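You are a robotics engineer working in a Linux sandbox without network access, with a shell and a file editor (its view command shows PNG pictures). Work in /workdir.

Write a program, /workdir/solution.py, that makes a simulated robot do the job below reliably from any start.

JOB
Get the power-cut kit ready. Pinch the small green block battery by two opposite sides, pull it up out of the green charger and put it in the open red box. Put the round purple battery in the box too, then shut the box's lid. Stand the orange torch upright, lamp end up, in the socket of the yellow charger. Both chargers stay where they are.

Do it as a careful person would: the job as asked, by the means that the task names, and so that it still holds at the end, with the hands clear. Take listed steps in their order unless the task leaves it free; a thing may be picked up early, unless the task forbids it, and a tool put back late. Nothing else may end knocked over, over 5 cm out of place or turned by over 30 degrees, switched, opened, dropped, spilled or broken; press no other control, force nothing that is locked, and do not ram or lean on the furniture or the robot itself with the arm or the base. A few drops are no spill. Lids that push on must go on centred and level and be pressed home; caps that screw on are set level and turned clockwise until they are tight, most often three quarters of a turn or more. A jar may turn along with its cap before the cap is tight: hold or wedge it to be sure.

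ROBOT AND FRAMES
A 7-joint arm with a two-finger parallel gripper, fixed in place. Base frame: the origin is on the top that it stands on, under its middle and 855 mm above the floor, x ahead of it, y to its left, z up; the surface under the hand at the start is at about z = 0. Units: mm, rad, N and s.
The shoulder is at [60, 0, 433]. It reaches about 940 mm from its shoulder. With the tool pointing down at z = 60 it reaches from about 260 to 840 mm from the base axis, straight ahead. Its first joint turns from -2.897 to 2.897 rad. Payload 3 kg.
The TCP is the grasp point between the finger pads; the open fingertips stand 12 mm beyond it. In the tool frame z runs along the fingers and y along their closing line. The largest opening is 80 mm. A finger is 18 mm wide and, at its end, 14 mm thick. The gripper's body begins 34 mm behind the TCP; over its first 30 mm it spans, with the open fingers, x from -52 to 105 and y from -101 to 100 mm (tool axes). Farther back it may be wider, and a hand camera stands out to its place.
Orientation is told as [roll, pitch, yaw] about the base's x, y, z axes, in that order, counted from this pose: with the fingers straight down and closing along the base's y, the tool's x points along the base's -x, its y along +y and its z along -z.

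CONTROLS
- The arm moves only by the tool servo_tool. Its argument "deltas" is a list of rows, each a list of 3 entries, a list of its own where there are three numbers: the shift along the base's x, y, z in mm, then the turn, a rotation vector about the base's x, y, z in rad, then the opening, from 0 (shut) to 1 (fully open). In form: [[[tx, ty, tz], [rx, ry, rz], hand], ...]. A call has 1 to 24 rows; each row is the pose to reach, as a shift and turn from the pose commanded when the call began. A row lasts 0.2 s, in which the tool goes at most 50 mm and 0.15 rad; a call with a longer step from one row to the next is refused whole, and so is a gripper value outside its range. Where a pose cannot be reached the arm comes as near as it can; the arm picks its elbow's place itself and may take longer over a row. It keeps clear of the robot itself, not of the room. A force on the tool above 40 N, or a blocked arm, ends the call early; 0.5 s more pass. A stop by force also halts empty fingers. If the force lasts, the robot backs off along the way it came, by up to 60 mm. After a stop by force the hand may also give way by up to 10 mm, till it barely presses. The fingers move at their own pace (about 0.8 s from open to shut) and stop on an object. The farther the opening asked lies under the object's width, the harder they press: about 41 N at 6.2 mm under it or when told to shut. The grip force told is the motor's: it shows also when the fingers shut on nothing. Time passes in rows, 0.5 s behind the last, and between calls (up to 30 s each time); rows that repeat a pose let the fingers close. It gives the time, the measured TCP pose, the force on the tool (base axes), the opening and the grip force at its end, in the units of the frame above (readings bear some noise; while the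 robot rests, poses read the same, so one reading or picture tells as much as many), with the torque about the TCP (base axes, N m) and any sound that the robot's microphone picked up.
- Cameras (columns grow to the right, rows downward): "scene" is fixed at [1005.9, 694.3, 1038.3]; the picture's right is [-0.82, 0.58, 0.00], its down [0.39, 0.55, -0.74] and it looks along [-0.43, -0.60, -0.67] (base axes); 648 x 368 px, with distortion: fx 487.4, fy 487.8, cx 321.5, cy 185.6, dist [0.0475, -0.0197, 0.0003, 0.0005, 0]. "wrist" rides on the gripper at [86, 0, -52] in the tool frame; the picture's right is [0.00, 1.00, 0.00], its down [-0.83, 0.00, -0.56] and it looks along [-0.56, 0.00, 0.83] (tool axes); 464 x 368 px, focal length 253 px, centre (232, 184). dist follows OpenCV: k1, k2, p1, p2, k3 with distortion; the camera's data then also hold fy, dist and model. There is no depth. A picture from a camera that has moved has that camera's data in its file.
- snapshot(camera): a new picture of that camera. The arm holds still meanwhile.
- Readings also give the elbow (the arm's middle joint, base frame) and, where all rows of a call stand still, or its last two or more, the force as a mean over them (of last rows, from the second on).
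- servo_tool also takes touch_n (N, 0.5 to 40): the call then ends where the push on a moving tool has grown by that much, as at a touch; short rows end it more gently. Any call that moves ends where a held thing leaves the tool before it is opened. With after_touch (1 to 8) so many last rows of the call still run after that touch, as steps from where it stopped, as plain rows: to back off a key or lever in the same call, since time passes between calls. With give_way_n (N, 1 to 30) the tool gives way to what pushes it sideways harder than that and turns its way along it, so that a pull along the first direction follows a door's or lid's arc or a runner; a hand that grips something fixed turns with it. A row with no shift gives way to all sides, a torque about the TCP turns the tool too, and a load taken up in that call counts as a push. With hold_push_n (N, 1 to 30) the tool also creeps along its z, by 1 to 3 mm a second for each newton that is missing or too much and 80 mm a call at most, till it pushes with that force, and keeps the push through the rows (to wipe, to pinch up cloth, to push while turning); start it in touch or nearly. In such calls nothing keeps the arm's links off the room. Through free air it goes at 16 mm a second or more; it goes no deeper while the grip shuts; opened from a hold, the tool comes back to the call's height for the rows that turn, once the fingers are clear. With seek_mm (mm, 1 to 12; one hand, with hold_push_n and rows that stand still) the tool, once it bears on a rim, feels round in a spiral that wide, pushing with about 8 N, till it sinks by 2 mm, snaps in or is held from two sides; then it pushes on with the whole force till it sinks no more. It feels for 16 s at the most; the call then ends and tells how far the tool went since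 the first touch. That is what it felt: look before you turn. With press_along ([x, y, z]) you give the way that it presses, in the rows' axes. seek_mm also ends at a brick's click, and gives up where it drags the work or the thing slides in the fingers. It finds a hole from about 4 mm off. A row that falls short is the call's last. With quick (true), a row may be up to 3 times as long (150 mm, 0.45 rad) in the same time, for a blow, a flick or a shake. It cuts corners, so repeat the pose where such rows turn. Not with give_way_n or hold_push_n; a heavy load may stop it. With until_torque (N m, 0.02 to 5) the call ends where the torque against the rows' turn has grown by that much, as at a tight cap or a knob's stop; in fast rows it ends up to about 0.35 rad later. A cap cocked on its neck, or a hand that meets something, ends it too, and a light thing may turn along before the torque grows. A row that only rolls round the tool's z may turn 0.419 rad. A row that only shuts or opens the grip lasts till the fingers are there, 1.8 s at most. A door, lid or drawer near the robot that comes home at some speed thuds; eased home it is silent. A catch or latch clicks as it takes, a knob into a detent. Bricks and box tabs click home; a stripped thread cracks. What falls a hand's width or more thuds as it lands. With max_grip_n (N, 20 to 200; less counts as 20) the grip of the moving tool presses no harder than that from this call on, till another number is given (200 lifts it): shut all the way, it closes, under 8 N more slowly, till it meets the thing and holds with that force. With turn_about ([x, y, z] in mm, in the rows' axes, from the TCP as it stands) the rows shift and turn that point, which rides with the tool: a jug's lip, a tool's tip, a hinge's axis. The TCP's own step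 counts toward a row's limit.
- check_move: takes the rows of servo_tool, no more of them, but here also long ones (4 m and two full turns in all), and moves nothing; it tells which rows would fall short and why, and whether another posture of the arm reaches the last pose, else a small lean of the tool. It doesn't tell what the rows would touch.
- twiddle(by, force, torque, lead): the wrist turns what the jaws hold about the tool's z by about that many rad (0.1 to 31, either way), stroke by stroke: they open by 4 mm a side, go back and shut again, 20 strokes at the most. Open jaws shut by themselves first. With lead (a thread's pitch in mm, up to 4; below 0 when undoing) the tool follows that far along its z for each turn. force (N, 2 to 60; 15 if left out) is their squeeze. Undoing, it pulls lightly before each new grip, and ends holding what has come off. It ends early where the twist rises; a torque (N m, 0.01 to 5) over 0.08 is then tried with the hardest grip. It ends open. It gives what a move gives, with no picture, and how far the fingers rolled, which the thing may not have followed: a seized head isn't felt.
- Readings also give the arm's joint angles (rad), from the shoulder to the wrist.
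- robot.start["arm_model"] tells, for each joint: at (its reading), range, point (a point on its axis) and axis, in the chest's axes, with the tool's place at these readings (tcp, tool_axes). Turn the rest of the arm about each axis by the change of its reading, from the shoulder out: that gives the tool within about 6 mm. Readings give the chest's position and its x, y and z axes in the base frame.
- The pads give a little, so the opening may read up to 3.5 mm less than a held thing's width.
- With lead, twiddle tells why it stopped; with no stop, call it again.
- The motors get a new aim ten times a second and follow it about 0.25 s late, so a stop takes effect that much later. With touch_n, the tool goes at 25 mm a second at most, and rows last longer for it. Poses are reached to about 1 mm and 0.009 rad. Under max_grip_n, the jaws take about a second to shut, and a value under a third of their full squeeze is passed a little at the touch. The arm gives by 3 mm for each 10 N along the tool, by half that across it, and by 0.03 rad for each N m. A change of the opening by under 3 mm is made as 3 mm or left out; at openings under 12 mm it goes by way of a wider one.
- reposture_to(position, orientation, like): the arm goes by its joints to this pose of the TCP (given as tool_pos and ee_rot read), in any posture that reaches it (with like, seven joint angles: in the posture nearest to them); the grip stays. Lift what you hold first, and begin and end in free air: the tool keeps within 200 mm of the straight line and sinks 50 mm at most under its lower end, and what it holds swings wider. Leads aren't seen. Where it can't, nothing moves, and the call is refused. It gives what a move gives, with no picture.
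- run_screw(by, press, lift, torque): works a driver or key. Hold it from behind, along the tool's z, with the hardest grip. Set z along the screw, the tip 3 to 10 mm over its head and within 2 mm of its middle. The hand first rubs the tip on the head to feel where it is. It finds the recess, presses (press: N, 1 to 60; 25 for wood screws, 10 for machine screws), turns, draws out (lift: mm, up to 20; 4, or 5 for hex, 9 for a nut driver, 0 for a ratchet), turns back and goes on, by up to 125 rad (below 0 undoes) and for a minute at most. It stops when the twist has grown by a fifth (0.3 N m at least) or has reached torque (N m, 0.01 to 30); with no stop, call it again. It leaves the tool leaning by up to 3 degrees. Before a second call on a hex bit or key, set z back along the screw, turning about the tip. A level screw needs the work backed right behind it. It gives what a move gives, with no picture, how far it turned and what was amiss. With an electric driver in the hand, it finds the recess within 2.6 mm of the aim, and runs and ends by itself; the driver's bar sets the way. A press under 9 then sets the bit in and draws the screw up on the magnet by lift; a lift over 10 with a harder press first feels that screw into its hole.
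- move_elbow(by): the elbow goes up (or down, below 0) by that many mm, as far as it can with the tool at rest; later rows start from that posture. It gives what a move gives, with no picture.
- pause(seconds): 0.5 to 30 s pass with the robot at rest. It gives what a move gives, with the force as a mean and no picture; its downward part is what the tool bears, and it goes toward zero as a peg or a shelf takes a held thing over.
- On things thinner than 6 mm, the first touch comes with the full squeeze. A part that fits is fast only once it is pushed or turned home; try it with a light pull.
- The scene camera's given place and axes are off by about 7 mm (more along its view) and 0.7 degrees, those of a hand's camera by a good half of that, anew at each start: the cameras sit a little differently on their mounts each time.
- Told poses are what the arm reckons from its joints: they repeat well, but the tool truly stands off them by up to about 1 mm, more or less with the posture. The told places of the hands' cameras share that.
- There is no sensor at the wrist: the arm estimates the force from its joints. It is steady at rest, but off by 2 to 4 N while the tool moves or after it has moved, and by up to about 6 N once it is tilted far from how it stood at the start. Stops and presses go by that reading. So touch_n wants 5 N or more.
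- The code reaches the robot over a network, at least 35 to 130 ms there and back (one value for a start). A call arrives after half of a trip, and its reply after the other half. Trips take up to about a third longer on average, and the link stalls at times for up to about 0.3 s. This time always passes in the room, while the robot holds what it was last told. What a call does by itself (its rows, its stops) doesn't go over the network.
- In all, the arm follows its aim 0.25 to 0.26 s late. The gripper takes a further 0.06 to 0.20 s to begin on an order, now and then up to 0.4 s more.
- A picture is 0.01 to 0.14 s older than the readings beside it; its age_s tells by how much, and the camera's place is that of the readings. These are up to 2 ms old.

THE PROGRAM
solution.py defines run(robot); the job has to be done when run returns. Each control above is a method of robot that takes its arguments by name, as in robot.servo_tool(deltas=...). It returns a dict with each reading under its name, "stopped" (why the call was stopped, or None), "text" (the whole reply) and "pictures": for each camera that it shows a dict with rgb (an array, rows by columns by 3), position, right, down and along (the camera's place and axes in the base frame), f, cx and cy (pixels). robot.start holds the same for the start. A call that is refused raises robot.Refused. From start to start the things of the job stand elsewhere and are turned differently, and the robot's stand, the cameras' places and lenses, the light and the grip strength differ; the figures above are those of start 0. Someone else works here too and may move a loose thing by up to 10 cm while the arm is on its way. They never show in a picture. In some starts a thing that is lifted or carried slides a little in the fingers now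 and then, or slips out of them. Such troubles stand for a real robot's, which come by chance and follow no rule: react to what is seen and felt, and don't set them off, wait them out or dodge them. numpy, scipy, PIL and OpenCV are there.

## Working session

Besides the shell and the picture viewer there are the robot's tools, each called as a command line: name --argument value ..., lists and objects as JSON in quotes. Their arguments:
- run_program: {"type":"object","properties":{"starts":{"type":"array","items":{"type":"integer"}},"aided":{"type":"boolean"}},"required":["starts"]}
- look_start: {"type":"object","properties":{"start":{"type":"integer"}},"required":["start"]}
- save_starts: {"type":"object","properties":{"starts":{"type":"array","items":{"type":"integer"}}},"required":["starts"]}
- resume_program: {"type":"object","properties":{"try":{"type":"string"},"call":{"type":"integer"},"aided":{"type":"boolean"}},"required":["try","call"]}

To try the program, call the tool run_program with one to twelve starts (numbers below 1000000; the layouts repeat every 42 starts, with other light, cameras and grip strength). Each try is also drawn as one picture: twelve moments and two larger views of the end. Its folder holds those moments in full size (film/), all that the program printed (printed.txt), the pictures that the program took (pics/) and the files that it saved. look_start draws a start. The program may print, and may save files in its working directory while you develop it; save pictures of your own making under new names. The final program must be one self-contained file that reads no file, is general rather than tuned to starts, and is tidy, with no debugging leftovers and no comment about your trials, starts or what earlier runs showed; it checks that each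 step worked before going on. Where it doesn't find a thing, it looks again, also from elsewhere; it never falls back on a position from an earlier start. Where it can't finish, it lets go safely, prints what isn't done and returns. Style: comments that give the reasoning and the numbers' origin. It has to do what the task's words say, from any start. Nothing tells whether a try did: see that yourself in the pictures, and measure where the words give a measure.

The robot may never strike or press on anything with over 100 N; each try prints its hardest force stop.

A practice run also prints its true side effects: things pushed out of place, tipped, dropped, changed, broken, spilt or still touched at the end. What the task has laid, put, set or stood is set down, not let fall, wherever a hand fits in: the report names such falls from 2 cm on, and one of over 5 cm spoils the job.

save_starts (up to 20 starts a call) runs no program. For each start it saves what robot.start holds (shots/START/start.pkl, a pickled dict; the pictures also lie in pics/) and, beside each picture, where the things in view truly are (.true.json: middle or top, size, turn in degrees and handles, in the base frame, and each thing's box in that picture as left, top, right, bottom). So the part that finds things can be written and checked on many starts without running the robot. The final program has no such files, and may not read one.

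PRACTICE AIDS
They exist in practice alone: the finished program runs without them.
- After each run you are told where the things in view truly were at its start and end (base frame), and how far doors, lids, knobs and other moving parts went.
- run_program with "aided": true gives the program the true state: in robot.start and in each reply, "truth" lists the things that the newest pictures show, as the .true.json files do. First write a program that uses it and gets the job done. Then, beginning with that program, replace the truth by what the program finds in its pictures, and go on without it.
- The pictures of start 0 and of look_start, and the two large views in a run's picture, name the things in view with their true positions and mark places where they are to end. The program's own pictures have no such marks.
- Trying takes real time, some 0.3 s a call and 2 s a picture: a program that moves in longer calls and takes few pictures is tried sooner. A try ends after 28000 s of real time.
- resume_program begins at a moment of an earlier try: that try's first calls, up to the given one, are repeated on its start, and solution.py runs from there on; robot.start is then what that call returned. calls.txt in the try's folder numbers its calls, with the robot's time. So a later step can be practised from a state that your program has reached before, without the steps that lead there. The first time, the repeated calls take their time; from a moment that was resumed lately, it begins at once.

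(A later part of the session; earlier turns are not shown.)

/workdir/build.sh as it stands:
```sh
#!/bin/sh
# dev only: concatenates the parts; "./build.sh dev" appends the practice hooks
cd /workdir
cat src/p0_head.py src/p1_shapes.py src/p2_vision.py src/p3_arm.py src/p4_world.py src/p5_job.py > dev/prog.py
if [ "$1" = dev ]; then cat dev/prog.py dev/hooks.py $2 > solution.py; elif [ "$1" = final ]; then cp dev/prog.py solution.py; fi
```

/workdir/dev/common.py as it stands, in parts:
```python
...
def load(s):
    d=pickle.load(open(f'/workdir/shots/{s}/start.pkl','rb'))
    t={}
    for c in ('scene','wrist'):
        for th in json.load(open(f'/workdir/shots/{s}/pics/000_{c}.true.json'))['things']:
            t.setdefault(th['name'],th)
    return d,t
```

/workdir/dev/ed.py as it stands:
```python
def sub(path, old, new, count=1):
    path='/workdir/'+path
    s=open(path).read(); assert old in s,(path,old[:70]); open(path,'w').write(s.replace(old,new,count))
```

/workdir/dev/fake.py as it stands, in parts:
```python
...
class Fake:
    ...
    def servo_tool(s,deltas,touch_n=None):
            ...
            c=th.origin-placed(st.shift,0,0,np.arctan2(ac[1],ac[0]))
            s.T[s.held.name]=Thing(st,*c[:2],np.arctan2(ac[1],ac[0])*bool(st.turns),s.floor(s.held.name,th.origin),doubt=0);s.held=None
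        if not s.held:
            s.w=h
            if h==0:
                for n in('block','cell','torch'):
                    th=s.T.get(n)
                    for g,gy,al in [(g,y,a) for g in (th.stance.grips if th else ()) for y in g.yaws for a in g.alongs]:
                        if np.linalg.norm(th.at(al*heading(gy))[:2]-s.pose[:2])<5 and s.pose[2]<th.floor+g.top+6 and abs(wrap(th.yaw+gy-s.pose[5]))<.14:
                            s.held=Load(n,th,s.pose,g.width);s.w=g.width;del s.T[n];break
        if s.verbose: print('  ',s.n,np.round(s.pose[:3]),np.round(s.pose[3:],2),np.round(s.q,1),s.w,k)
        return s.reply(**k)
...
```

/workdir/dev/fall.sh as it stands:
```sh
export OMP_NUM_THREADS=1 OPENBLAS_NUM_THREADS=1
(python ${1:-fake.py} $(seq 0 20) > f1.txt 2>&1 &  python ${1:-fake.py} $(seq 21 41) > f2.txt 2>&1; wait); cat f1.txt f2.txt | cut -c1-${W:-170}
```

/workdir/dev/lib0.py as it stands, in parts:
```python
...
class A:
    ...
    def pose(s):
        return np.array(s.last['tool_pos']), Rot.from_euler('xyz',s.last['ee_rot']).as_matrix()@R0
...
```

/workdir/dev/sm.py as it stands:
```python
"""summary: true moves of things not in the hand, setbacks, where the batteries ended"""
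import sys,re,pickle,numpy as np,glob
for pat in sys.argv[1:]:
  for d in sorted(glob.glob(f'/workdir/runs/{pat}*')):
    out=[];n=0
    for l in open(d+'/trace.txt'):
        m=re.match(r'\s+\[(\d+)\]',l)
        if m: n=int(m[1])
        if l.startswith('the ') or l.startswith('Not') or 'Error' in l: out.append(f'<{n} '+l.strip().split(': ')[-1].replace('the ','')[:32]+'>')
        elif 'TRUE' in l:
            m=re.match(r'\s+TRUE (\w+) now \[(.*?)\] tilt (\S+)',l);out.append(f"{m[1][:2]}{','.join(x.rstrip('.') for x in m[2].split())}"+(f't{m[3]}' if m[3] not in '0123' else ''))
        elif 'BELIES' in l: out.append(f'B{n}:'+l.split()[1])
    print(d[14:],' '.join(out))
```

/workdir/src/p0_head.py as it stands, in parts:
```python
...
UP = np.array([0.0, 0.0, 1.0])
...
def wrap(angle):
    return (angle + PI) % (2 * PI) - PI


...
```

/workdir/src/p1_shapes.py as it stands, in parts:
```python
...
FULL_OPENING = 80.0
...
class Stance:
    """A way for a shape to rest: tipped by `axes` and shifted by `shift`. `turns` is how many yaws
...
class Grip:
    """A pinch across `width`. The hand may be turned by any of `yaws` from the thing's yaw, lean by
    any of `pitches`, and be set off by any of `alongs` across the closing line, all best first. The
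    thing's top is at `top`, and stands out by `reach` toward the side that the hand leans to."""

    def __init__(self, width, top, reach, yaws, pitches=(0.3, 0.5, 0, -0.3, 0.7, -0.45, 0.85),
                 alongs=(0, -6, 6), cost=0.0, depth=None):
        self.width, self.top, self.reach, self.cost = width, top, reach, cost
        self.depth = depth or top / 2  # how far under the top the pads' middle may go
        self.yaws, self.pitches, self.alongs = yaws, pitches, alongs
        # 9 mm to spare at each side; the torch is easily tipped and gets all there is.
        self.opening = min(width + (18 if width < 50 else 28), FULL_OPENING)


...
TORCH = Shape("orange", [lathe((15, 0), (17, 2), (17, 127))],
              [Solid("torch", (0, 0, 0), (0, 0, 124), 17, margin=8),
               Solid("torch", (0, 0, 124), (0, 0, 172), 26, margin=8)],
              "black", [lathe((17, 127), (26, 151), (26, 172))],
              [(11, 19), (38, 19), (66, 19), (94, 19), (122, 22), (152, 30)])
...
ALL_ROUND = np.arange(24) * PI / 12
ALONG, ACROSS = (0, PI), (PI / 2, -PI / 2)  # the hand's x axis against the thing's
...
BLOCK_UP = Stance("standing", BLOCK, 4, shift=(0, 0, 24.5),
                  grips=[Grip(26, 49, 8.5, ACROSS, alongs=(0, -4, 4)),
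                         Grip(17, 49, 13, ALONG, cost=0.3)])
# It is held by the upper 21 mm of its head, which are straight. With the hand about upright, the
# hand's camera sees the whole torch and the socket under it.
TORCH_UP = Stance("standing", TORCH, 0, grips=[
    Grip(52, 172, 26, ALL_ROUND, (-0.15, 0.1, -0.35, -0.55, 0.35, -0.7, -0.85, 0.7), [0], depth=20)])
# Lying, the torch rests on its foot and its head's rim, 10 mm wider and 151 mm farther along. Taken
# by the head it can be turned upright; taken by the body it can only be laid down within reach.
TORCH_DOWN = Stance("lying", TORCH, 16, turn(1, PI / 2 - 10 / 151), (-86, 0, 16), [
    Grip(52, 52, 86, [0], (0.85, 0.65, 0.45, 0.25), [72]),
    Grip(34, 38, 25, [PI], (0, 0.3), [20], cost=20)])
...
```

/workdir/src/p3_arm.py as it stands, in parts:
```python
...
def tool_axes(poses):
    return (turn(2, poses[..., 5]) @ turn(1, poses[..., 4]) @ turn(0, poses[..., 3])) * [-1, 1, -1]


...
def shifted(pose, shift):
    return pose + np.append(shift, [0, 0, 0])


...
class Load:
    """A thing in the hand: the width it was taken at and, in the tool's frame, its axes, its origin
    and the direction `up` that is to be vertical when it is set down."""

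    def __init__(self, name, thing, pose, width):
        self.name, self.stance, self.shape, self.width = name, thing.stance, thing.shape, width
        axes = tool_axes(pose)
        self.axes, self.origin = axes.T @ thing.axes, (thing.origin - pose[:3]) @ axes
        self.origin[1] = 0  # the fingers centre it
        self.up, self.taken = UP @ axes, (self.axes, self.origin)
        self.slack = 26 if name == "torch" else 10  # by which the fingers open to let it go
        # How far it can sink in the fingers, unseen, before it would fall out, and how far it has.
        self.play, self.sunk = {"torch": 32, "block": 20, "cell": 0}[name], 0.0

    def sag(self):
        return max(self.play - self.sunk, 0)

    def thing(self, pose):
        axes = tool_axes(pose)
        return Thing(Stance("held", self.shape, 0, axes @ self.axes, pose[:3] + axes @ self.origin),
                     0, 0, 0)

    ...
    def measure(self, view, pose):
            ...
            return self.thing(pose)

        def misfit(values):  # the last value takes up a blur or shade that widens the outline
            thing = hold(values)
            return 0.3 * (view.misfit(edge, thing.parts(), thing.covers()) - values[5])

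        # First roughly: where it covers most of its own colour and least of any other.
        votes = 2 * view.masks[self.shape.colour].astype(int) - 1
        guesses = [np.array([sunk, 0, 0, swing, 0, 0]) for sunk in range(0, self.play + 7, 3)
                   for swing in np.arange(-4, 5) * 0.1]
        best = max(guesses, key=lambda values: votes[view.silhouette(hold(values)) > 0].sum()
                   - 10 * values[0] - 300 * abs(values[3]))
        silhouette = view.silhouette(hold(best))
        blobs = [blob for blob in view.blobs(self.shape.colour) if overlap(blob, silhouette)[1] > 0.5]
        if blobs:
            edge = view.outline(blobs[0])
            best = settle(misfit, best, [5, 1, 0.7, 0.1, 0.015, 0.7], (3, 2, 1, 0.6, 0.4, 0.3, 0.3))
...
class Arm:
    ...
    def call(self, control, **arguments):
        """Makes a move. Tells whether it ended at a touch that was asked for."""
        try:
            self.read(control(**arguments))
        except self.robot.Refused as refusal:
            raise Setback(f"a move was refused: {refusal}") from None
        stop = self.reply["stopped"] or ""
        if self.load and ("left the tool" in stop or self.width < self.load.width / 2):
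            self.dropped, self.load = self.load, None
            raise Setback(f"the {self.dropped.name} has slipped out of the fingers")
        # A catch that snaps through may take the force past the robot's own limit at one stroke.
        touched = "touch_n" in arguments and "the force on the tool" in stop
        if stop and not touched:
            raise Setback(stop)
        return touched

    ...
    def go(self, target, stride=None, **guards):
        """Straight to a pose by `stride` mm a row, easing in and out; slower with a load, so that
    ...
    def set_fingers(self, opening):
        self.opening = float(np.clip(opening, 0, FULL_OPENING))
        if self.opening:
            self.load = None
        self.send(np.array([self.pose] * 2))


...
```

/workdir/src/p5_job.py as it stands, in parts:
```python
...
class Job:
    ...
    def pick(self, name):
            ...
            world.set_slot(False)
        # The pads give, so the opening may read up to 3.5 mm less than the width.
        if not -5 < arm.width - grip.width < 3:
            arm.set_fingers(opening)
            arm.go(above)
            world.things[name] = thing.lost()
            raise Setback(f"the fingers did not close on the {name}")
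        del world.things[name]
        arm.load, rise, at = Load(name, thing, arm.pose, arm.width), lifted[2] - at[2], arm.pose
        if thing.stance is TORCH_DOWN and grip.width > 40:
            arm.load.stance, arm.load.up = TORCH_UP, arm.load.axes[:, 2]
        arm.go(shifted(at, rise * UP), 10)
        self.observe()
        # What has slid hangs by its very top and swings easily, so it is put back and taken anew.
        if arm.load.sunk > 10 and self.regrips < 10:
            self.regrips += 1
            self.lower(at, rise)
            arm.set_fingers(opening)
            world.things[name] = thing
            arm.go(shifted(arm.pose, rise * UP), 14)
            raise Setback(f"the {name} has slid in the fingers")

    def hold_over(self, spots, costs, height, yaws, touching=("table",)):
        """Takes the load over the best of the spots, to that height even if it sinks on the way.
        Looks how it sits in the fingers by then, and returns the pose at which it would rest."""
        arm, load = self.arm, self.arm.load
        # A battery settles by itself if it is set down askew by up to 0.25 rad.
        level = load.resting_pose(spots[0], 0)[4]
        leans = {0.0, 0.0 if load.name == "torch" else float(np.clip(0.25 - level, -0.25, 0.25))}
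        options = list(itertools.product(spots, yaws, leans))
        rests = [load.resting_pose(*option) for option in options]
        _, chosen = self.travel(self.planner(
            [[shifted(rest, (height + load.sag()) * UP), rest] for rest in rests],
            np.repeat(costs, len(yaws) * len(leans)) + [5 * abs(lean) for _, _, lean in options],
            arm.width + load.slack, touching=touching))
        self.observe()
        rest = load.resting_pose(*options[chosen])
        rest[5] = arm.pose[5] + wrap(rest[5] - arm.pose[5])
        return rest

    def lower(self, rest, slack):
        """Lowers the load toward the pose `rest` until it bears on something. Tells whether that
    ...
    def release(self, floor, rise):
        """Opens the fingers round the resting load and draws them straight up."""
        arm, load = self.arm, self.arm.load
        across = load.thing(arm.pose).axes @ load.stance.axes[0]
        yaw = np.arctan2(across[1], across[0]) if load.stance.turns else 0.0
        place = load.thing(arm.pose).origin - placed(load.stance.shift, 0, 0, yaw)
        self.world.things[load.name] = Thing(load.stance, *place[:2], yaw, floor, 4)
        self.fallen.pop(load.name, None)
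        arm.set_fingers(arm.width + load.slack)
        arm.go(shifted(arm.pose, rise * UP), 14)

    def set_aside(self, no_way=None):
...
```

```bash
cd /workdir && rm -rf src_v4 && cp -r src src_v4 && cd dev && python - <<'E'
from ed import sub
sub('src/p1_shapes.py','''    thing's top is at `top`, and stands out by `reach` toward the side that the hand leans to."""
''','''    thing's top is at `top`, and stands out by `reach` toward the side that the hand leans to.
    `play` is how far it can sink in the fingers and still be held."""
''')
sub('src/p1_shapes.py','''                 alongs=(0, -6, 6), cost=0.0, depth=None):
        self.width, self.top, self.reach, self.cost = width, top, reach, cost
''','''                 alongs=(0, -6, 6), cost=0.0, depth=None, play=0, spare=18):
        self.width, self.top, self.reach, self.cost, self.play = width, top, reach, cost, play
''')
sub('src/p1_shapes.py','''        # 9 mm to spare at each side; the torch is easily tipped and gets all there is.
        self.opening = min(width + (18 if width < 50 else 28), FULL_OPENING)
''','''        self.opening = min(width + spare, FULL_OPENING)
''')
sub('src/p1_shapes.py','''grips=[Grip(26, 49, 8.5, ACROSS, alongs=(0, -4, 4)),
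                         Grip(17, 49, 13, ALONG, cost=0.3)])''','''grips=[Grip(26, 49, 8.5, ACROSS, alongs=(0, -4, 4), play=20),
                         Grip(17, 49, 13, ALONG, cost=0.3, play=20)])''')
sub('src/p1_shapes.py','''# It is held by the upper 21 mm of its head, which are straight. With the hand about upright, the
# hand's camera sees the whole torch and the socket under it.
TORCH_UP = Stance("standing", TORCH, 0, grips=[
    Grip(52, 172, 26, ALL_ROUND, (-0.15, 0.1, -0.35, -0.55, 0.35, -0.7, -0.85, 0.7), [0], depth=20)])
''','''# The torch is best held from the side, just under its head, which catches on the fingers if it
# slides. Where there is no room for that, it is held by the upper 21 mm of its head, which are
# straight. It is easily tipped, so the fingers come to it wide open.
BY_NECK = Grip(34, 127, 26, ALL_ROUND, (1.45, 1.35), [2], depth=13, play=5, spare=46)
BY_HEAD = Grip(52, 172, 26, ALL_ROUND, (-0.15, 0.1, -0.35, -0.55, 0.35, -0.7, -0.85, 0.7), [0],
               cost=8, depth=20, play=32, spare=28)
TORCH_UP = Stance("standing", TORCH, 0, grips=[BY_NECK, BY_HEAD])
''')
sub('src/p1_shapes.py','''(0.85, 0.65, 0.45, 0.25), [72]),''','''(0.85, 0.65, 0.45, 0.25), [72], play=32, spare=28),''')
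sub('src/p3_arm.py','''    """A thing in the hand: the width it was taken at and, in the tool's frame, its axes, its origin
    and the direction `up` that is to be vertical when it is set down."""

    def __init__(self, name, thing, pose, width):
        self.name, self.stance, self.shape, self.width = name, thing.stance, thing.shape, width
''','''    """A thing in the hand: the grip it was taken with and, in the tool's frame, its axes, its
    origin and the direction `up` that is to be vertical when it is set down."""

    def __init__(self, name, thing, pose, grip):
        self.name, self.stance, self.shape, self.grip = name, thing.stance, thing.shape, grip
''')
sub('src/p3_arm.py','''        self.slack = 26 if name == "torch" else 10  # by which the fingers open to let it go
        # How far it can sink in the fingers, unseen, before it would fall out, and how far it has.
        self.play, self.sunk = {"torch": 32, "block": 20, "cell": 0}[name], 0.0

    def sag(self):
        return max(self.play - self.sunk, 0)
''','''        self.letting_go = grip.opening if name == "torch" else grip.width + 10
        self.sunk = 0.0  # in the fingers, as far as it has been seen

    def sag(self):
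        """How much lower it may come to hang unseen."""
        return max(self.grip.play - self.sunk, 0)

    def way_off(self, pose, length):
        """Where the opened hand goes from that pose: straight up or, from under the head, back."""
        return shifted(pose, length * (-tool_axes(pose)[:, 2] if self.grip is BY_NECK else UP))
''')
sub('src/p3_arm.py','range(0, self.play + 7, 3)','range(0, self.grip.play + 7, 3)')
sub('src/p3_arm.py','self.width < self.load.width / 2','self.width < self.load.grip.width / 2')
sub('src/p5_job.py','Load(name, thing, arm.pose, arm.width)','Load(name, thing, arm.pose, grip)')
sub('src/p5_job.py','''            self.lower(at, rise)
            arm.set_fingers(opening)
            world.things[name] = thing
            arm.go(shifted(arm.pose, rise * UP), 14)
''','''            self.lower(at, rise)
            self.release(thing.floor, rise)
            world.things[name] = thing
''')
sub('src/p5_job.py','''            [[shifted(rest, (height + load.sag()) * UP), rest] for rest in rests],
''','''            [[shifted(rest, (height + load.sag()) * UP), rest, load.way_off(rest, 55)]
             for rest in rests],
''')
sub('src/p5_job.py','arm.width + load.slack, touching=touching))','load.letting_go, touching=touching))')
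sub('src/p5_job.py','''        arm.set_fingers(arm.width + load.slack)
        arm.go(shifted(arm.pose, rise * UP), 14)
''','''        arm.set_fingers(load.letting_go)
        arm.go(load.way_off(arm.pose, rise), 14)
''')
sub('src/p5_job.py','round the resting load and draws them straight up.','round the resting load and draws them off it.')
sub('dev/fake.py','s.held=Load(n,th,s.pose,g.width);','s.held=Load(n,th,s.pose,g);s.events+=["head"]*(g is BY_HEAD);')
sub('dev/fake.py','and abs(wrap(th.yaw+gy-s.pose[5]))<.14:','and abs(wrap(th.yaw+gy-s.pose[5]))<.14 and min(abs(np.array(g.pitches)-s.pose[4]))<.05:')
E
cd .. && ./build.sh dev && cd dev && python fake.py 21 v | tail -14 | cut -c1-150; (W=200 timeout 560 sh fall.sh > fall.out 2>&1); cat f1.txt f2.txt | cut -c1-170
```

```text
   90 [708. 118. 120.] [0.   1.45 2.09] [ 1.   1.2 -0.6  1.6 -1.   1.  -0.6] 80.0 {}
   93 [708. 118. 120.] [-0.    1.45  2.09] [ 1.   1.2 -0.6  1.6 -1.   1.  -0.6] 80.0 {}
   94 [735.  72. 114.] [0.   1.45 2.09] [ 0.9  1.3 -0.7  1.6 -1.   1.  -0.6] 80.0 {}
   95 [735.  72. 114.] [0.   1.45 2.09] [ 0.9  1.3 -0.7  1.6 -1.   1.  -0.6] 34 {}
   96 [735.  72. 144.] [0.   1.45 2.09] [ 0.9  1.2 -0.7  1.6 -1.1  1.  -0.6] 34 {}
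   99 [ 789. -218.  168.] [-0.    1.45  1.83] [ 0.5  1.3 -0.8  1.4 -1.   0.8 -0.8] 34 {}
   102 [ 789. -218.  168.] [-0.    1.45  1.83] [ 0.5  1.3 -0.8  1.4 -1.   0.8 -0.8] 34 {}
   103 [ 789. -218.  127.] [-0.    1.45  1.83] [ 0.4  1.4 -0.8  1.3 -1.   0.8 -0.7] 34 {'stopped': 'the force on the tool changed by as much as was as
   104 [ 789. -218.  127.] [-0.    1.45  1.83] [ 0.4  1.4 -0.8  1.3 -1.   0.8 -0.7] 80.0 {}
   105 [ 773. -156.  135.] [-0.    1.45  1.83] [ 0.6  1.3 -0.8  1.4 -1.   0.9 -0.7] 80.0 {}
   106 [ 712. -129.  259.] [-0.    0.9   1.57] [ 0.5  0.7 -0.6  1.8 -0.7  0.9 -1.1] 80.0 {}
   109 [480.  30. 287.] [-0.    0.59  1.05] [ 0.8  0.1 -0.5  2.4 -0.4  1.2 -0.6] 80.0 {}
Done.
21 OK  158s 111c 46p sw0 dev0 cpu17   
0 OK  161s 121c 46p sw6 dev14 cpu18   
1 OK  160s 117c 46p sw4 dev12 cpu22   
2 OK  156s 113c 46p sw3 dev9 cpu19   
3 OK  155s 112c 46p sw3 dev5 cpu20   
4 OK  186s 127c 46p sw9 dev13 cpu20   
5 OK  184s 119c 46p sw2 dev11 cpu28  ['head'] 
6 OK  157s 118c 46p sw3 dev7 cpu17   
7 OK  202s 147c 58p sw10 dev12 cpu22  ['aside:torch'] NOWAY
8 OK  193s 125c 48p sw3 dev147 cpu25 [('unreached', 53)] ['draw[-0. -1.]'] NOWAY
9 OK  170s 118c 46p sw5 dev12 cpu29   
10 OK  183s 124c 46p sw2 dev4 cpu16   
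11 OK  206s 143c 58p sw5 dev17 cpu23  ['aside:torch'] NOWAY
12 OK  176s 119c 46p sw5 dev12 cpu30  ['head'] 
13 OK  169s 120c 46p sw2 dev1 cpu15  ['head'] 
14 OK  172s 116c 46p sw4 dev5 cpu19   
15 OK  174s 120c 46p sw4 dev20 cpu13 [('unreached', 99)]  
16 OK  409s 325c 130p sw5 dev17 cpu31  ['aside:torch', 'aside:torch', 'aside:torch', 'aside:torch', 'aside:torch', 'aside:torch', 'aside:torch'] NOWAY
17 OK  186s 137c 58p sw4 dev14 cpu17  ['aside:torch'] NOWAY
18 OK  173s 119c 46p sw7 dev9 cpu24   
19 OK  188s 138c 58p sw5 dev15 cpu17  ['aside:torch'] NOWAY
20 OK  210s 146c 58p sw7 dev10 cpu23  ['aside:torch'] NOWAY
21 OK  158s 111c 46p sw0 dev0 cpu20   
22 OK  207s 147c 58p sw3 dev8 cpu30  ['aside:torch'] NOWAY
23 OK  171s 116c 46p sw5 dev22 cpu20   
24 OK  163s 120c 46p sw6 dev10 cpu24   
25 OK  158s 111c 46p sw2 dev16 cpu20   
26 OK  185s 135c 54p sw4 dev12 cpu22  ['head', 'aside:torch'] NOWAY
27 OK  225s 166c 70p sw5 dev15 cpu23  ['aside:torch', 'aside:torch'] NOWAY
28 OK  173s 118c 46p sw4 dev6 cpu29   
29 OK  206s 141c 54p sw2 dev18 cpu26  ['aside:torch'] NOWAY
30 OK  210s 145c 56p sw7 dev19 cpu31  ['aside:cell'] NOWAY
31 OK  169s 122c 46p sw8 dev15 cpu52   
32 OK  179s 117c 46p sw4 dev241 cpu23 [('unreached', 87)]  
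33 OK  211s 144c 54p sw6 dev12 cpu31  ['head', 'aside:torch'] NOWAY
34 OK  156s 112c 46p sw3 dev6 cpu16   
35 OK  172s 120c 46p sw5 dev10 cpu18   
36 OK  223s 150c 58p sw5 dev26 cpu26 [('limit', 131), ('limit', 132), ('unreached', 131)] ['aside:torch'] NOWAY
37 OK  194s 138c 54p sw5 dev13 cpu23  ['aside:torch'] NOWAY
38 OK  247s 159c 58p sw10 dev85 cpu53  ['aside:torch'] NOWAY
39 OK  198s 142c 54p sw9 dev34 cpu24  ['aside:torch'] NOWAY
40 OK  148s 107c 46p sw1 dev1 cpu17   
41 OK  175s 117c 46p sw4 dev12 cpu22   
```

run_program --starts '[21,18,10,35]' --aided true

```text
start 21: the program ran to its end; ended at 740 s after 531 calls; force stops 1, the hardest at 40 N; side effects: torch on the floor; picture: runs/016_start21/film.png
truly, at the start (base frame, mm): charged spare battery middle [550.0, -220.0, 38.0], turned 180.0 degrees; lunch box middle [459.0, -7.0, 22.0], turned 81.0 degrees; torch battery middle [772.0, -39.0, 16.0], turned 145.0 degrees; second lunch box lid middle [348.0, 10.0, 110.0], turned to 105.0 degrees (shut 0.0, open 105.0); orange torch middle [736.0, 70.0, 86.0], turned -96.0 degrees; torch charger cradle top [790.0, -220.0, 13.0], turned 180.0 degrees
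truly, at the end (base frame, mm): lunch box middle [459.0, -8.0, 22.0], turned 81.0 degrees; second lunch box lid middle [461.0, -8.0, 67.0], turned to -0.0 degrees (shut 0.0, open 105.0); torch charger cradle top [790.0, -220.0, 13.0], turned 180.0 degrees; torch charger plug middle [710.0, -388.0, 125.0], turned 180.0 degrees; spares cabinet bulbs drawer middle [519.0, -293.0, 375.0], slid to 0.0 (shut 0.0, open 120.0); torch charger cord middle [737.0, -335.0, 22.0]; battery charger plug middle [470.0, -388.0, 125.0], turned 180.0 degrees; spares cabinet plugs drawer middle [519.0, -293.0, 443.0], slid to 0.0 (shut 0.0, open 120.0); torch charger middle [790.0, -203.0, 17.0], turned 180.0 degrees; battery charger middle [550.0, -203.0, 17.0], turned -180.0 degrees; battery charger cord middle [498.0, -332.0, 22.0]; spares cabinet tape drawer middle [406.0, -293.0, 375.0], slid to 0.0 (shut 0.0, open 120.0); spares cabinet glides drawer middle [519.0, -293.0, 511.0], slid to 0.0 (shut 0.0, open 120.0); spares cabinet hooks drawer middle [406.0, -293.0, 443.0], slid to 0.0 (shut 0.0, open 120.0); spares cabinet pen cells drawer middle [519.0, -293.0, 579.0], slid to 0.0 (shut 0.0, open 120.0); spares cabinet knobs drawer middle [406.0, -293.0, 511.0], slid to -0.0 (shut 0.0, open 120.0)
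truly, parts that move: second lunch box lid turns from 0 (shut) to 105 (open) degrees: 105 at the start, -0 to 105 on the way, -0 at the end; spares cabinet bulbs drawer slides from 0 (shut) to 120 (open) mm: 0 at the start, 0 to 0 on the way, 0 at the end; spares cabinet tape drawer slides from 0 (shut) to 120 (open) mm: 0 at the start, 0 to 0 on the way, 0 at the end; spares cabinet plugs drawer slides from 0 (shut) to 120 (open) mm: 0 at the start, 0 to 0 on the way, 0 at the end; spares cabinet hooks drawer slides from 0 (shut) to 120 (open) mm: 0 at the start, 0 to 0 on the way, 0 at the end; spares cabinet glides drawer slides from 0 (shut) to 120 (open) mm: 0 at the start, 0 to 0 on the way, 0 at the end; spares cabinet washers drawer slides from 0 (shut) to 120 (open) mm: 0 at the start, 0 to 0 on the way, 0 at the end; water softener salt lid turns from 0 (shut) to 88 (open) degrees: -0 at the start, -0 to -0 on the way, -0 at the end
the round battery in the box: the cell lies elsewhere than planned
the round battery in the box: the arm finds no free way
the round battery in the box: the arm finds no free way
the round battery in the box: the cell has slipped out of the fingers
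the round battery in the box: the cell has slipped out of the fingers
the round battery in the box: the cell lies elsewhere than planned
the round battery in the box: the cell has slipped out of the fingers
the torch in its charger: the torch does not go into the socket
the torch in its charger: the torch does not go into the socket
the torch in its charger: the torch has slipped out of the fingers
the torch in its charger: the torch has slipped out of the fingers
the torch in its charger: the torch does not go into the socket
the torch in its charger: the torch lay on its side and has to be taken anew
the torch in its charger: the torch lay on its side and has to be taken anew
the torch in its charger: the torch has slipped out of the fingers
the torch in its charger: the torch is nowhere to be seen
the torch in its charger: the torch is nowhere to be seen
the torch in its charger: the torch is nowhere to be seen
Not done: the torch in its charger, the hand clear
cpu 97

start 18: the program ran to its end; ended at 210 s after 120 calls; force stops 1, the hardest at 40 N; side effects: none; picture: runs/016_start18/film.png
truly, at the start (base frame, mm): charged spare battery middle [550.0, -220.0, 38.0], turned 180.0 degrees; lunch box middle [405.0, 66.0, 22.0], turned -151.0 degrees; torch battery middle [613.0, -14.0, 16.0], turned -158.0 degrees; second lunch box lid middle [459.0, -32.0, 110.0], turned to 105.0 degrees (shut 0.0, open 105.0); orange torch middle [807.0, 22.0, 86.0], turned 123.0 degrees; torch charger cradle top [790.0, -220.0, 13.0], turned 180.0 degrees; spares cabinet tape drawer middle [406.0, -293.0, 375.0], slid to 0.0 (shut 0.0, open 120.0); spares cabinet hooks drawer middle [406.0, -293.0, 443.0], slid to 0.0 (shut 0.0, open 120.0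); spares cabinet bulbs drawer middle [519.0, -293.0, 375.0], slid to 0.0 (shut 0.0, open 120.0); spares cabinet plugs drawer middle [519.0, -293.0, 443.0], slid to 0.0 (shut 0.0, open 120.0); spares cabinet washers drawer middle [293.0, -293.0, 375.0], slid to 0.0 (shut 0.0, open 120.0)
truly, at the end (base frame, mm): lunch box middle [406.0, 65.0, 22.0], turned -151.0 degrees; second lunch box lid middle [404.0, 67.0, 67.0], turned to -0.0 degrees (shut 0.0, open 105.0); orange torch middle [791.0, -220.0, 99.0], turned 123.0 degrees; torch charger cradle top [790.0, -220.0, 13.0], turned -180.0 degrees; spares cabinet tape drawer middle [406.0, -293.0, 375.0], slid to 0.0 (shut 0.0, open 120.0); spares cabinet bulbs drawer middle [519.0, -293.0, 375.0], slid to 0.0 (shut 0.0, open 120.0); spares cabinet hooks drawer middle [406.0, -293.0, 443.0], slid to 0.0 (shut 0.0, open 120.0); spares cabinet washers drawer middle [293.0, -293.0, 375.0], slid to 0.0 (shut 0.0, open 120.0); battery charger middle [550.0, -204.0, 17.0], turned -179.0 degrees; spares cabinet plugs drawer middle [519.0, -293.0, 443.0], slid to 0.0 (shut 0.0, open 120.0); spares cabinet found keys drawer middle [293.0, -293.0, 443.0], slid to 0.0 (shut 0.0, open 120.0)
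truly, parts that move: second lunch box lid turns from 0 (shut) to 105 (open) degrees: 105 at the start, -0 to 105 on the way, -0 at the end; spares cabinet tape drawer slides from 0 (shut) to 120 (open) mm: 0 at the start, 0 to 0 on the way, 0 at the end; spares cabinet hooks drawer slides from 0 (shut) to 120 (open) mm: 0 at the start, 0 to 0 on the way, 0 at the end; spares cabinet bulbs drawer slides from 0 (shut) to 120 (open) mm: 0 at the start, 0 to 0 on the way, 0 at the end; spares cabinet plugs drawer slides from 0 (shut) to 120 (open) mm: 0 at the start, 0 to 0 on the way, 0 at the end; spares cabinet washers drawer slides from 0 (shut) to 120 (open) mm: 0 at the start, 0 to 0 on the way, 0 at the end; spares cabinet odd bits drawer slides from 0 (shut) to 120 (open) mm: 0 at the start, 0 to 0 on the way, 0 at the end; spares cabinet to mend drawer slides from 0 (shut) to 120 (open) mm: 0 at the start, 0 to 0 on the way, 0 at the end
Done.
cpu 34

start 10: the program ran to its end; ended at 1038 s after 699 calls; force stops 1, the hardest at 40 N; side effects: none; picture: runs/016_start10/film.png
truly, at the start (base frame, mm): charged spare battery middle [500.0, -220.0, 38.0], turned 180.0 degrees; lunch box middle [360.0, -12.0, 22.0], turned -19.0 degrees; torch battery middle [609.0, -36.0, 16.0], turned -71.0 degrees; second lunch box lid middle [397.0, 94.0, 110.0], turned to 105.0 degrees (shut 0.0, open 105.0); orange torch middle [665.0, -187.0, 86.0], turned 179.0 degrees; torch charger cradle top [740.0, -220.0, 13.0], turned 180.0 degrees
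truly, at the end (base frame, mm): lunch box middle [360.0, -12.0, 22.0], turned -19.0 degrees; second lunch box lid middle [360.0, -15.0, 67.0], turned to -0.0 degrees (shut 0.0, open 105.0); orange torch middle [644.0, 45.0, 86.0], turned 37.0 degrees; torch charger cradle top [739.0, -218.0, 13.0], turned 180.0 degrees; torch charger middle [739.0, -200.0, 17.0], turned 180.0 degrees; battery charger middle [500.0, -203.0, 17.0], turned 180.0 degrees; spares cabinet bulbs drawer middle [469.0, -293.0, 375.0], slid to 0.0 (shut 0.0, open 120.0); spares cabinet plugs drawer middle [469.0, -293.0, 443.0], slid to 0.0 (shut 0.0, open 120.0); torch charger cord middle [687.0, -334.0, 22.0]; torch charger plug middle [660.0, -388.0, 125.0], turned 180.0 degrees
truly, parts that move: second lunch box lid turns from 0 (shut) to 105 (open) degrees: 105 at the start, -0 to 105 on the way, -0 at the end; spares cabinet bulbs drawer slides from 0 (shut) to 120 (open) mm: 0 at the start, 0 to 0 on the way, 0 at the end; spares cabinet plugs drawer slides from 0 (shut) to 120 (open) mm: 0 at the start, 0 to 0 on the way, 0 at the end; spares cabinet tape drawer slides from 0 (shut) to 120 (open) mm: 0 at the start, 0 to 0 on the way, 0 at the end; spares cabinet hooks drawer slides from 0 (shut) to 120 (open) mm: 0 at the start, 0 to 0 on the way, 0 at the end; spares cabinet glides drawer slides from 0 (shut) to 120 (open) mm: 0 at the start, 0 to 0 on the way, 0 at the end; spares cabinet knobs drawer slides from 0 (shut) to 120 (open) mm: -0 at the start, -0 to -0 on the way, -0 at the end; spares cabinet washers drawer slides from 0 (shut) to 120 (open) mm: 0 at the start, 0 to 0 on the way, 0 at the end
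the torch in its charger: the torch does not go into the socket
the torch in its charger: the torch has slipped out of the fingers
the torch in its charger: the torch has slid in the fingers
the torch in its charger: the torch has slid in the fingers
the torch in its charger: the torch has slid in the fingers
the torch in its charger: the torch has slid in the fingers
the torch in its charger: the torch has slid in the fingers
the torch in its charger: the torch has slid in the fingers
the torch in its charger: the torch has slipped out of the fingers
the torch in its charger: the torch lies elsewhere than planned
the torch in its charger: the torch has slid in the fingers
the torch in its charger: the torch has slid in the fingers
the torch in its charger: the torch has slid in the fingers
the torch in its charger: the torch has slid in the fingers
the torch in its charger: the torch lay on its side and has to be taken anew
the torch in its charger: the torch lay on its side and has to be taken anew
the torch in its charger: the torch does not go into the socket
the torch in its charger: the torch lay on its side and has to be taken anew
the torch in its charger: the torch does not go into the socket
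the torch in its charger: the torch lay on its side and has to be taken anew
the torch in its charger: the torch lay on its side and has to be taken anew
the torch in its charger: the torch does not go into the socket
the torch in its charger: the torch lay on its side and has to be taken anew
the torch in its charger: the torch lay on its side and has to be taken anew
Not done: the torch in its charger, the hand clear
cpu 90

start 35: the program ran to its end; ended at 778 s after 621 calls; force stops 1, the hardest at 40 N; side effects: none; picture: runs/016_start35/film.png
truly, at the start (base frame, mm): charged spare battery middle [220.0, 550.0, 38.0], turned -90.0 degrees; lunch box middle [50.0, 404.0, 22.0], turned 176.0 degrees; torch battery middle [141.0, 687.0, 16.0], turned -102.0 degrees; second lunch box lid middle [42.0, 292.0, 110.0], turned to 105.0 degrees (shut 0.0, open 105.0); orange torch middle [7.0, 615.0, 86.0], turned -112.0 degrees; torch charger cradle top [220.0, 790.0, 13.0], turned -90.0 degrees; spares cabinet bulbs drawer middle [293.0, 520.0, 375.0], slid to 0.0 (shut 0.0, open 120.0); spares cabinet plugs drawer middle [293.0, 520.0, 443.0], slid to 0.0 (shut 0.0, open 120.0); spares cabinet glides drawer middle [293.0, 520.0, 511.0], slid to 0.0 (shut 0.0, open 120.0); spares cabinet found keys drawer middle [293.0, 294.0, 443.0], slid to 0.0 (shut 0.0, open 120.0); spares cabinet pen cells drawer middle [293.0, 520.0, 579.0], slid to 0.0 (shut 0.0, open 120.0); battery charger plug middle [388.0, 470.0, 125.0], turned -90.0 degrees; battery charger middle [203.0, 550.0, 17.0], turned -90.0 degrees; spares cabinet odd bits drawer middle [293.0, 181.0, 375.0], slid to 0.0 (shut 0.0, open 120.0); battery charger cord middle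 [332.0, 498.0, 22.0]; torch charger plug middle [388.0, 710.0, 125.0], turned -90.0 degrees
truly, at the end (base frame, mm): lunch box middle [50.0, 404.0, 22.0], turned 176.0 degrees; second lunch box lid middle [50.0, 407.0, 67.0], turned to -0.0 degrees (shut 0.0, open 105.0); orange torch middle [-2.0, 693.0, 22.0], turned -31.0 degrees; torch charger cradle top [220.0, 790.0, 13.0], turned -90.0 degrees; torch charger middle [202.0, 790.0, 17.0], turned -90.0 degrees; torch charger cord middle [335.0, 737.0, 22.0]; battery charger cord middle [332.0, 498.0, 22.0]; torch charger plug middle [388.0, 710.0, 125.0], turned -90.0 degrees; battery charger plug middle [388.0, 470.0, 125.0], turned -90.0 degrees; spares cabinet bulbs drawer middle [293.0, 520.0, 375.0], slid to 0.0 (shut 0.0, open 120.0)
truly, parts that move: second lunch box lid turns from 0 (shut) to 105 (open) degrees: 105 at the start, -0 to 105 on the way, -0 at the end; spares cabinet bulbs drawer slides from 0 (shut) to 120 (open) mm: 0 at the start, 0 to 0 on the way, 0 at the end; spares cabinet plugs drawer slides from 0 (shut) to 120 (open) mm: 0 at the start, 0 to 0 on the way, 0 at the end; spares cabinet glides drawer slides from 0 (shut) to 120 (open) mm: 0 at the start, 0 to 0 on the way, 0 at the end; spares cabinet found keys drawer slides from 0 (shut) to 120 (open) mm: 0 at the start, 0 to 0 on the way, 0 at the end; spares cabinet pen cells drawer slides from 0 (shut) to 120 (open) mm: 0 at the start, 0 to 0 on the way, 0 at the end; spares cabinet odd bits drawer slides from 0 (shut) to 120 (open) mm: 0 at the start, 0 to 0 on the way, 0 at the end; spares cabinet tape drawer slides from 0 (shut) to 120 (open) mm: 0 at the start, 0 to 0 on the way, 0 at the end
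the torch in its charger: the torch does not go into the socket
the torch in its charger: the torch has slipped out of the fingers
the torch in its charger: the arm finds no free way
the torch in its charger: the torch lay on its side and has to be taken anew
the torch in its charger: the torch lay on its side and has to be taken anew
the torch in its charger: the torch lay on its side and has to be taken anew
the torch in its charger: the torch lay on its side and has to be taken anew
the torch in its charger: the torch lay on its side and has to be taken anew
the torch in its charger: the torch lies elsewhere than planned
the torch in its charger: the torch lay on its side and has to be taken anew
the torch in its charger: the torch lay on its side and has to be taken anew
the torch in its charger: the torch lay on its side and has to be taken anew
the torch in its charger: the torch lay on its side and has to be taken anew
the torch in its charger: the torch lay on its side and has to be taken anew
the torch in its charger: the torch lay on its side and has to be taken anew
the torch in its charger: the torch has slipped out of the fingers
the torch in its charger: the torch lay on its side and has to be taken anew
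the torch in its charger: the torch lay on its side and has to be taken anew
the torch in its charger: the torch lay on its side and has to be taken anew
the torch in its charger: the torch lay on its side and has to be taken anew
the torch in its charger: the torch lay on its side and has to be taken anew
the torch in its charger: the torch lay on its side and has to be taken anew
the torch in its charger: the torch lay on its side and has to be taken anew
the torch in its charger: the torch lay on its side and has to be taken anew
Not done: the torch in its charger, the hand clear
cpu 87
```

```bash
cd /workdir && python dev/sm.py 016; n=$(grep -n "1.45 \|1.35 " runs/016_start21/trace.txt | head -1 | cut -d: -f1); sed -n "$((n-1)),$((n+45))p" runs/016_start21/trace.txt | cut -c1-190
```

```text
016_start10 bl421,-47,96 ce325,-7,67 to740,-219,132t5 to608,-34,106t16 to610,-85,22t87 <153 torch does not go into socket> <168 torch has slipped out of fingers> to659,-95,22t87 <188 torch has slid in fingers> to664,-94,22t87 to661,-95,52t87 <204 torch has slid in fingers> <220 torch has slid in fingers> <236 torch has slid in fingers> <252 torch has slid in fingers> to664,-93,22t87 to661,-94,52t87 <268 torch has slid in fingers> to655,-93,22t87 <278 torch has slipped out of fingers> to661,-92,22t87 <287 torch lies elsewhere than planne> <304 torch has slid in fingers> <320 torch has slid in fingers> <336 torch has slid in fingers> <352 torch has slid in fingers> to609,-33,60t87 to608,-28,22t87 <373 torch lay on its side and has to> to606,82,126 <399 torch lay on its side and has to> to741,-219,140t6 to608,-38,109t9 to606,-111,22t87 <457 torch does not go into socket> to653,0,133 to651,-7,86 <485 torch lay on its side and has to> to742,-222,140t6 to651,-36,109t11 to653,-106,22t87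 <544 torch does not go into socket> to609,-28,69t87 to609,-25,22t87 <566 torch lay on its side and has to> to601,91,102t8 to603,85,86 <591 torch lay on its side and has to> to740,-218,140 to608,-38,109t10 to591,-112,22t87 <649 torch does not go into socket> to614,-31,57t87 to609,-22,22t87 <671 torch lay on its side and has to> to615,-26,37t76 to650,36,122t6 to644,45,86 <699 torch lay on its side and has to> <699 torch in its charger, hand clear>
016_start18 bl340,37,96 ce428,77,68 to792,-221,136
016_start21 bl467,-40,96 ce848,8,16t178 <46 cell lies elsewhere than planned> <46 arm finds no free way> to701,80,109 to699,77,86 <78 arm finds no free way> <79 cell has slipped out of fingers> ce719,-40,16t150 <92 cell has slipped out of fingers> ce715,-57,16t157 <98 cell lies elsewhere than planned> <108 cell has slipped out of fingers> ce685,-28,16t154 ce469,29,74t151 to788,-215,140t11 to698,-36,110 to694,-29,86 <206 torch does not go into socket> to788,-214,141t11 to701,-33,109t15 to676,-97,22t87 <264 torch does not go into socket> <281 torch has slipped out of fingers> to758,-62,22t87 to701,37,133t4 <303 torch has slipped out of fingers> to702,42,86 to701,45,86 to791,-219,139t4 to701,-35,107t13 to704,-106,22t87 <372 torch does not go into socket> to700,-31,42t87 to692,-31,22t87 <394 torch lay on its side and has to> to701,39,134 to698,43,86 <422 torch lay on its side and has to> <438 torch has slipped out of fingers> to422,550,-792t65 to404,594,-771t58 to384,673,-833t87 <469 torch is nowhere to be seen> <500 torch is nowhere to be seen> <531 torch is nowhere to be seen> <531 torch in its charger, hand clear>
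016_start35 bl120,411,96 ce25,411,68 ce28,412,20t9 to221,791,140t6 to38,694,110t13 to70,751,22t87 <153 torch does not go into socket> <167 torch has slipped out of fingers> B171:orange <172 arm finds no free way> to-2,695,49t87 <203 torch lay on its side and has to> to-3,694,44t87 to-7,695,22t87 <225 torch lay on its side and has to> to4,689,22t87 <247 torch lay on its side and has to> to-3,695,50t87 <269 torch lay on its side and has to> to-11,696,22t87 <291 torch lay on its side and has to> <298 torch lies elsewhere than planne> to-2,695,54t87 to-8,696,22t87 <319 torch lay on its side and has to> to4,688,22t87 <341 torch lay on its side and has to> to-2,695,51t86 <363 torch lay on its side and has to> <385 torch lay on its side and has to> to-9,697,22t87 <407 torch lay on its side and has to> to-2,694,54t86 to-10,698,22t87 <429 torch lay on its side and has to> to-13,694,22t87 <443 torch has slipped out of fingers> to-3,695,50t86 <467 torch lay on its side and has to> <489 torch lay on its side and has to> to0,689,22t87 <511 torch lay on its side and has to> to-3,695,41t89 <533 torch lay on its side and has to> <555 torch lay on its side and has to> to-8,696,22t87 <577 torch lay on its side and has to> to-2,694,60t87 to1,690,22t87 <599 torch lay on its side and has to> to-3,694,54t87 <621 torch lay on its side and has to> <621 torch in its charger, hand clear>
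   [48]S t75 [758 -61  66] [-0.    0.5  -2.19] q[ 0.2  1.1 -0.4  1.5  1.3  0.7  1.1] w80.0 F[-1. -1. -2.]  
   [49] t77 [712  25 121] [ 0.01  1.45 -2.08] q[-0.2  1.  -0.   1.7  1.8  1.4  0.4] w80.0 F[-2.  1. -3.]  
   [50] scene: box(-2.8,1.6,1) d11; yellow(2.8,-2.7,1) d10; torch(3.8,2.7,0) d10; cell(6.0,1.7,-180) d11
   [51] wrist: torch(0.4,-0.4,0) d2; cell(0.1,-0.4,-179) d16
   [52] t79 [708  22 119] [ 0.01  1.45 -2.08] q[-0.2  1.  -0.   1.8  1.8  1.4  0.4] w80.0 F[ 0.  0. -2.]  
   [53] t82 [736  68 115] [ 0.01  1.45 -2.08] q[-0.2  1.   0.   1.7  1.8  1.3  0.4] w80.0 F[-1.  1. -3.]  
   [54] t84 [736  68 115] [ 0.02  1.45 -2.07] q[-0.2  1.   0.   1.7  1.8  1.3  0.4] w33.4 F[-1.  0. -3.]  
   [55] t86 [735  68 144] [ 0.    1.45 -2.09] q[-0.2  0.9  0.   1.7  1.8  1.3  0.4] w33.4 F[ 0. -0. -5.]  
   [56] scene: box(-4.1,1.6,1) d11; yellow(2.6,-2.6,1) d10; cell(5.7,1.6,-178) d11
        load sunk 4.6 axis [-0.022 -0.041  0.999] centre [736.6  69.4 110.8] true (736.0, 69.0, 116.0, 0, 1)
   [57] wrist: 
   [58] t90 [701  80 138] [-0.    1.4  -2.11] q[-0.1  0.9  0.   1.9  1.9  1.3  0.4] w33.4 F[-0.  0. -5.]  
      TRUE torch now [701.  80. 109.] tilt 3 (was [736.  69. 116.])
   [59] scene: box(-3.5,1.7,2) d11; yellow(2.6,-2.6,1) d10; cell(5.7,1.7,-180) d12
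        load sunk 5.6 axis [0.005 0.002 1.   ] centre [701.2  80.3 103.1] true (701.0, 80.0, 109.0, 0, 3)
   [60] wrist: cell(1.3,-0.9,-180) d9
   [61] t91 [700  78 138] [-0.    1.4  -2.11] q[-0.1  0.9  0.   1.9  1.9  1.3  0.4] w33.4 F[-1. -0. -4.]  
   [62] t94 [701  79 115] [ 0.02  1.41 -2.09] q[-0.2  0.9  0.   1.8  1.9  1.3  0.4] w33.4 F[-1.  1. -4.]  the row's line, as far along as the tool got 
   [63] t95 [700  79 115] [ 0.02  1.41 -2.09] q[-0.2  0.9  0.   1.8  1.9  1.3  0.4] w80.0 F[-0.  0. -3.]  
   [64] t97 [667  23 126] [ 0.02  1.41 -2.09] q[-0.2  0.9 -0.   1.9  1.8  1.3  0.3] w80.0 F[-1.  0. -3.]  
      TRUE torch now [699.  77.  86.] tilt 0 (was [701.  80. 109.])
   [65] scene: box(-3.3,1.8,1) d11; yellow(2.7,-2.4,-0) d10; torch(3.5,2.8,0) d10; cell(5.8,1.6,-179) d11
   [66] wrist: torch(0.0,-0.4,0) d2; cell(0.7,-0.3,-180) d3
   [67] t99 [667  24 126] [ 0.02  1.41 -2.09] q[-0.2  0.9 -0.   1.9  1.8  1.3  0.3] w49.9 F[-1.  0. -3.]  
   [68] t101 [777 -82  84] [-0.    0.94 -2.28] q[-0.1  1.  -0.2  1.5  1.6  0.9  0.8] w49.9 F[-0.  1. -3.]  
   [69] t103 [791 -37  70] [ 0.    0.85 -2.31] q[ 0.   1.1 -0.2  1.5  1.7  0.8  0.9] w49.9 F[-0. -0. -2.]  
   [70] t104 [819 -23  59] [ 0.    0.85 -2.31] q[ 0.   1.2 -0.2  1.3  1.6  0.8  1. ] w49.9 F[-0.  0. -2.]  
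   [71] scene: box(-1.9,1.0,1) d11; torch(3.1,2.7,0) d10; cell(5.9,2.1,-179) d11
   [72] wrist: cell(0.4,-0.1,180) d2
   [73] t105 [820 -24  60] [ 0.    0.85 -2.32] q[ 0.   1.2 -0.2  1.3  1.6  0.7  1. ] w49.9 F[-0.  1. -2.]  
   [74] t109 [848   9  21] [ 0.    0.85 -2.33] q[ 0.1  1.4 -0.2  1.   1.6  0.7  1.1] w49.9 F[-0.  0. -2.]  
   [75] t110 [848   8  21] [ 0.    0.85 -2.33] q[ 0.1  1.4 -0.2  1.   1.6  0.7  1.1] w31.3 F[ 0.  0. -2.]  
   [76] t112 [848   9  52] [ 0.    0.85 -2.33] q[ 0.1  1.3 -0.2  1.1  1.6  0.7  1.1] w31.3 F[ 0.  1. -2.]  
   [77] scene: box(-1.0,1.2,2) d11; torch(3.2,2.7,0) d10
   [78] wrist: 
the round battery in the box: the arm finds no free way
   [79] t120 [707 -54  45] [-0.    0.85 -1.77] q[-0.1  1.1 -0.3  1.5  1.3  1.2  0.6] w0.0 F[ 0.  1. -2.] l; the commanded pose is now the measured one 
the round battery in the box: the cell has slipped out of the fingers
      TRUE cell now [719. -40.  16.] tilt 150 (was [848.   8.  46.])
   [80] scene: box(-1.9,0.6,1) d11; yellow(2.5,-2.7,2) d14; torch(3.3,2.6,0) d10; cell(3.2,1.3,180) d10
   [81] wrist: cell(0.1,-0.7,-179) d10
   [82] t123 [708 -54  45] [-0.    0.85 -1.77] q[-0.1  1.1 -0.3  1.5  1.3  1.2  0.6] w49.6 F[-1.  1. -2.]  
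   [83] t124 [712 -66  66] [ 0.01  0.5  -1.82] q[ 0.1  1.  -0.4  1.6  1.2  0.9  0.8] w49.6 F[ 0.  1. -2.]  
   [84] scene: box(-1.8,0.6,0) d11; torch(3.0,2.6,0) d10; cell(4.3,0.9,-179) d10
   [85] wrist: cell(1.0,-0.0,180) d2
   [86] t126 [713 -65  65] [ 0.    0.5  -1.83] q[ 0.1  1.  -0.4  1.6  1.2  0.9  0.8] w49.6 F[-1.  1. -1.]  
   [87] t130 [720 -40  18] [-0.01  0.49 -1.84] q[ 0.1  1.1 -0.3  1.5  1.2  0.8  0.9] w49.6 F[-0.  0. -2.]  
```

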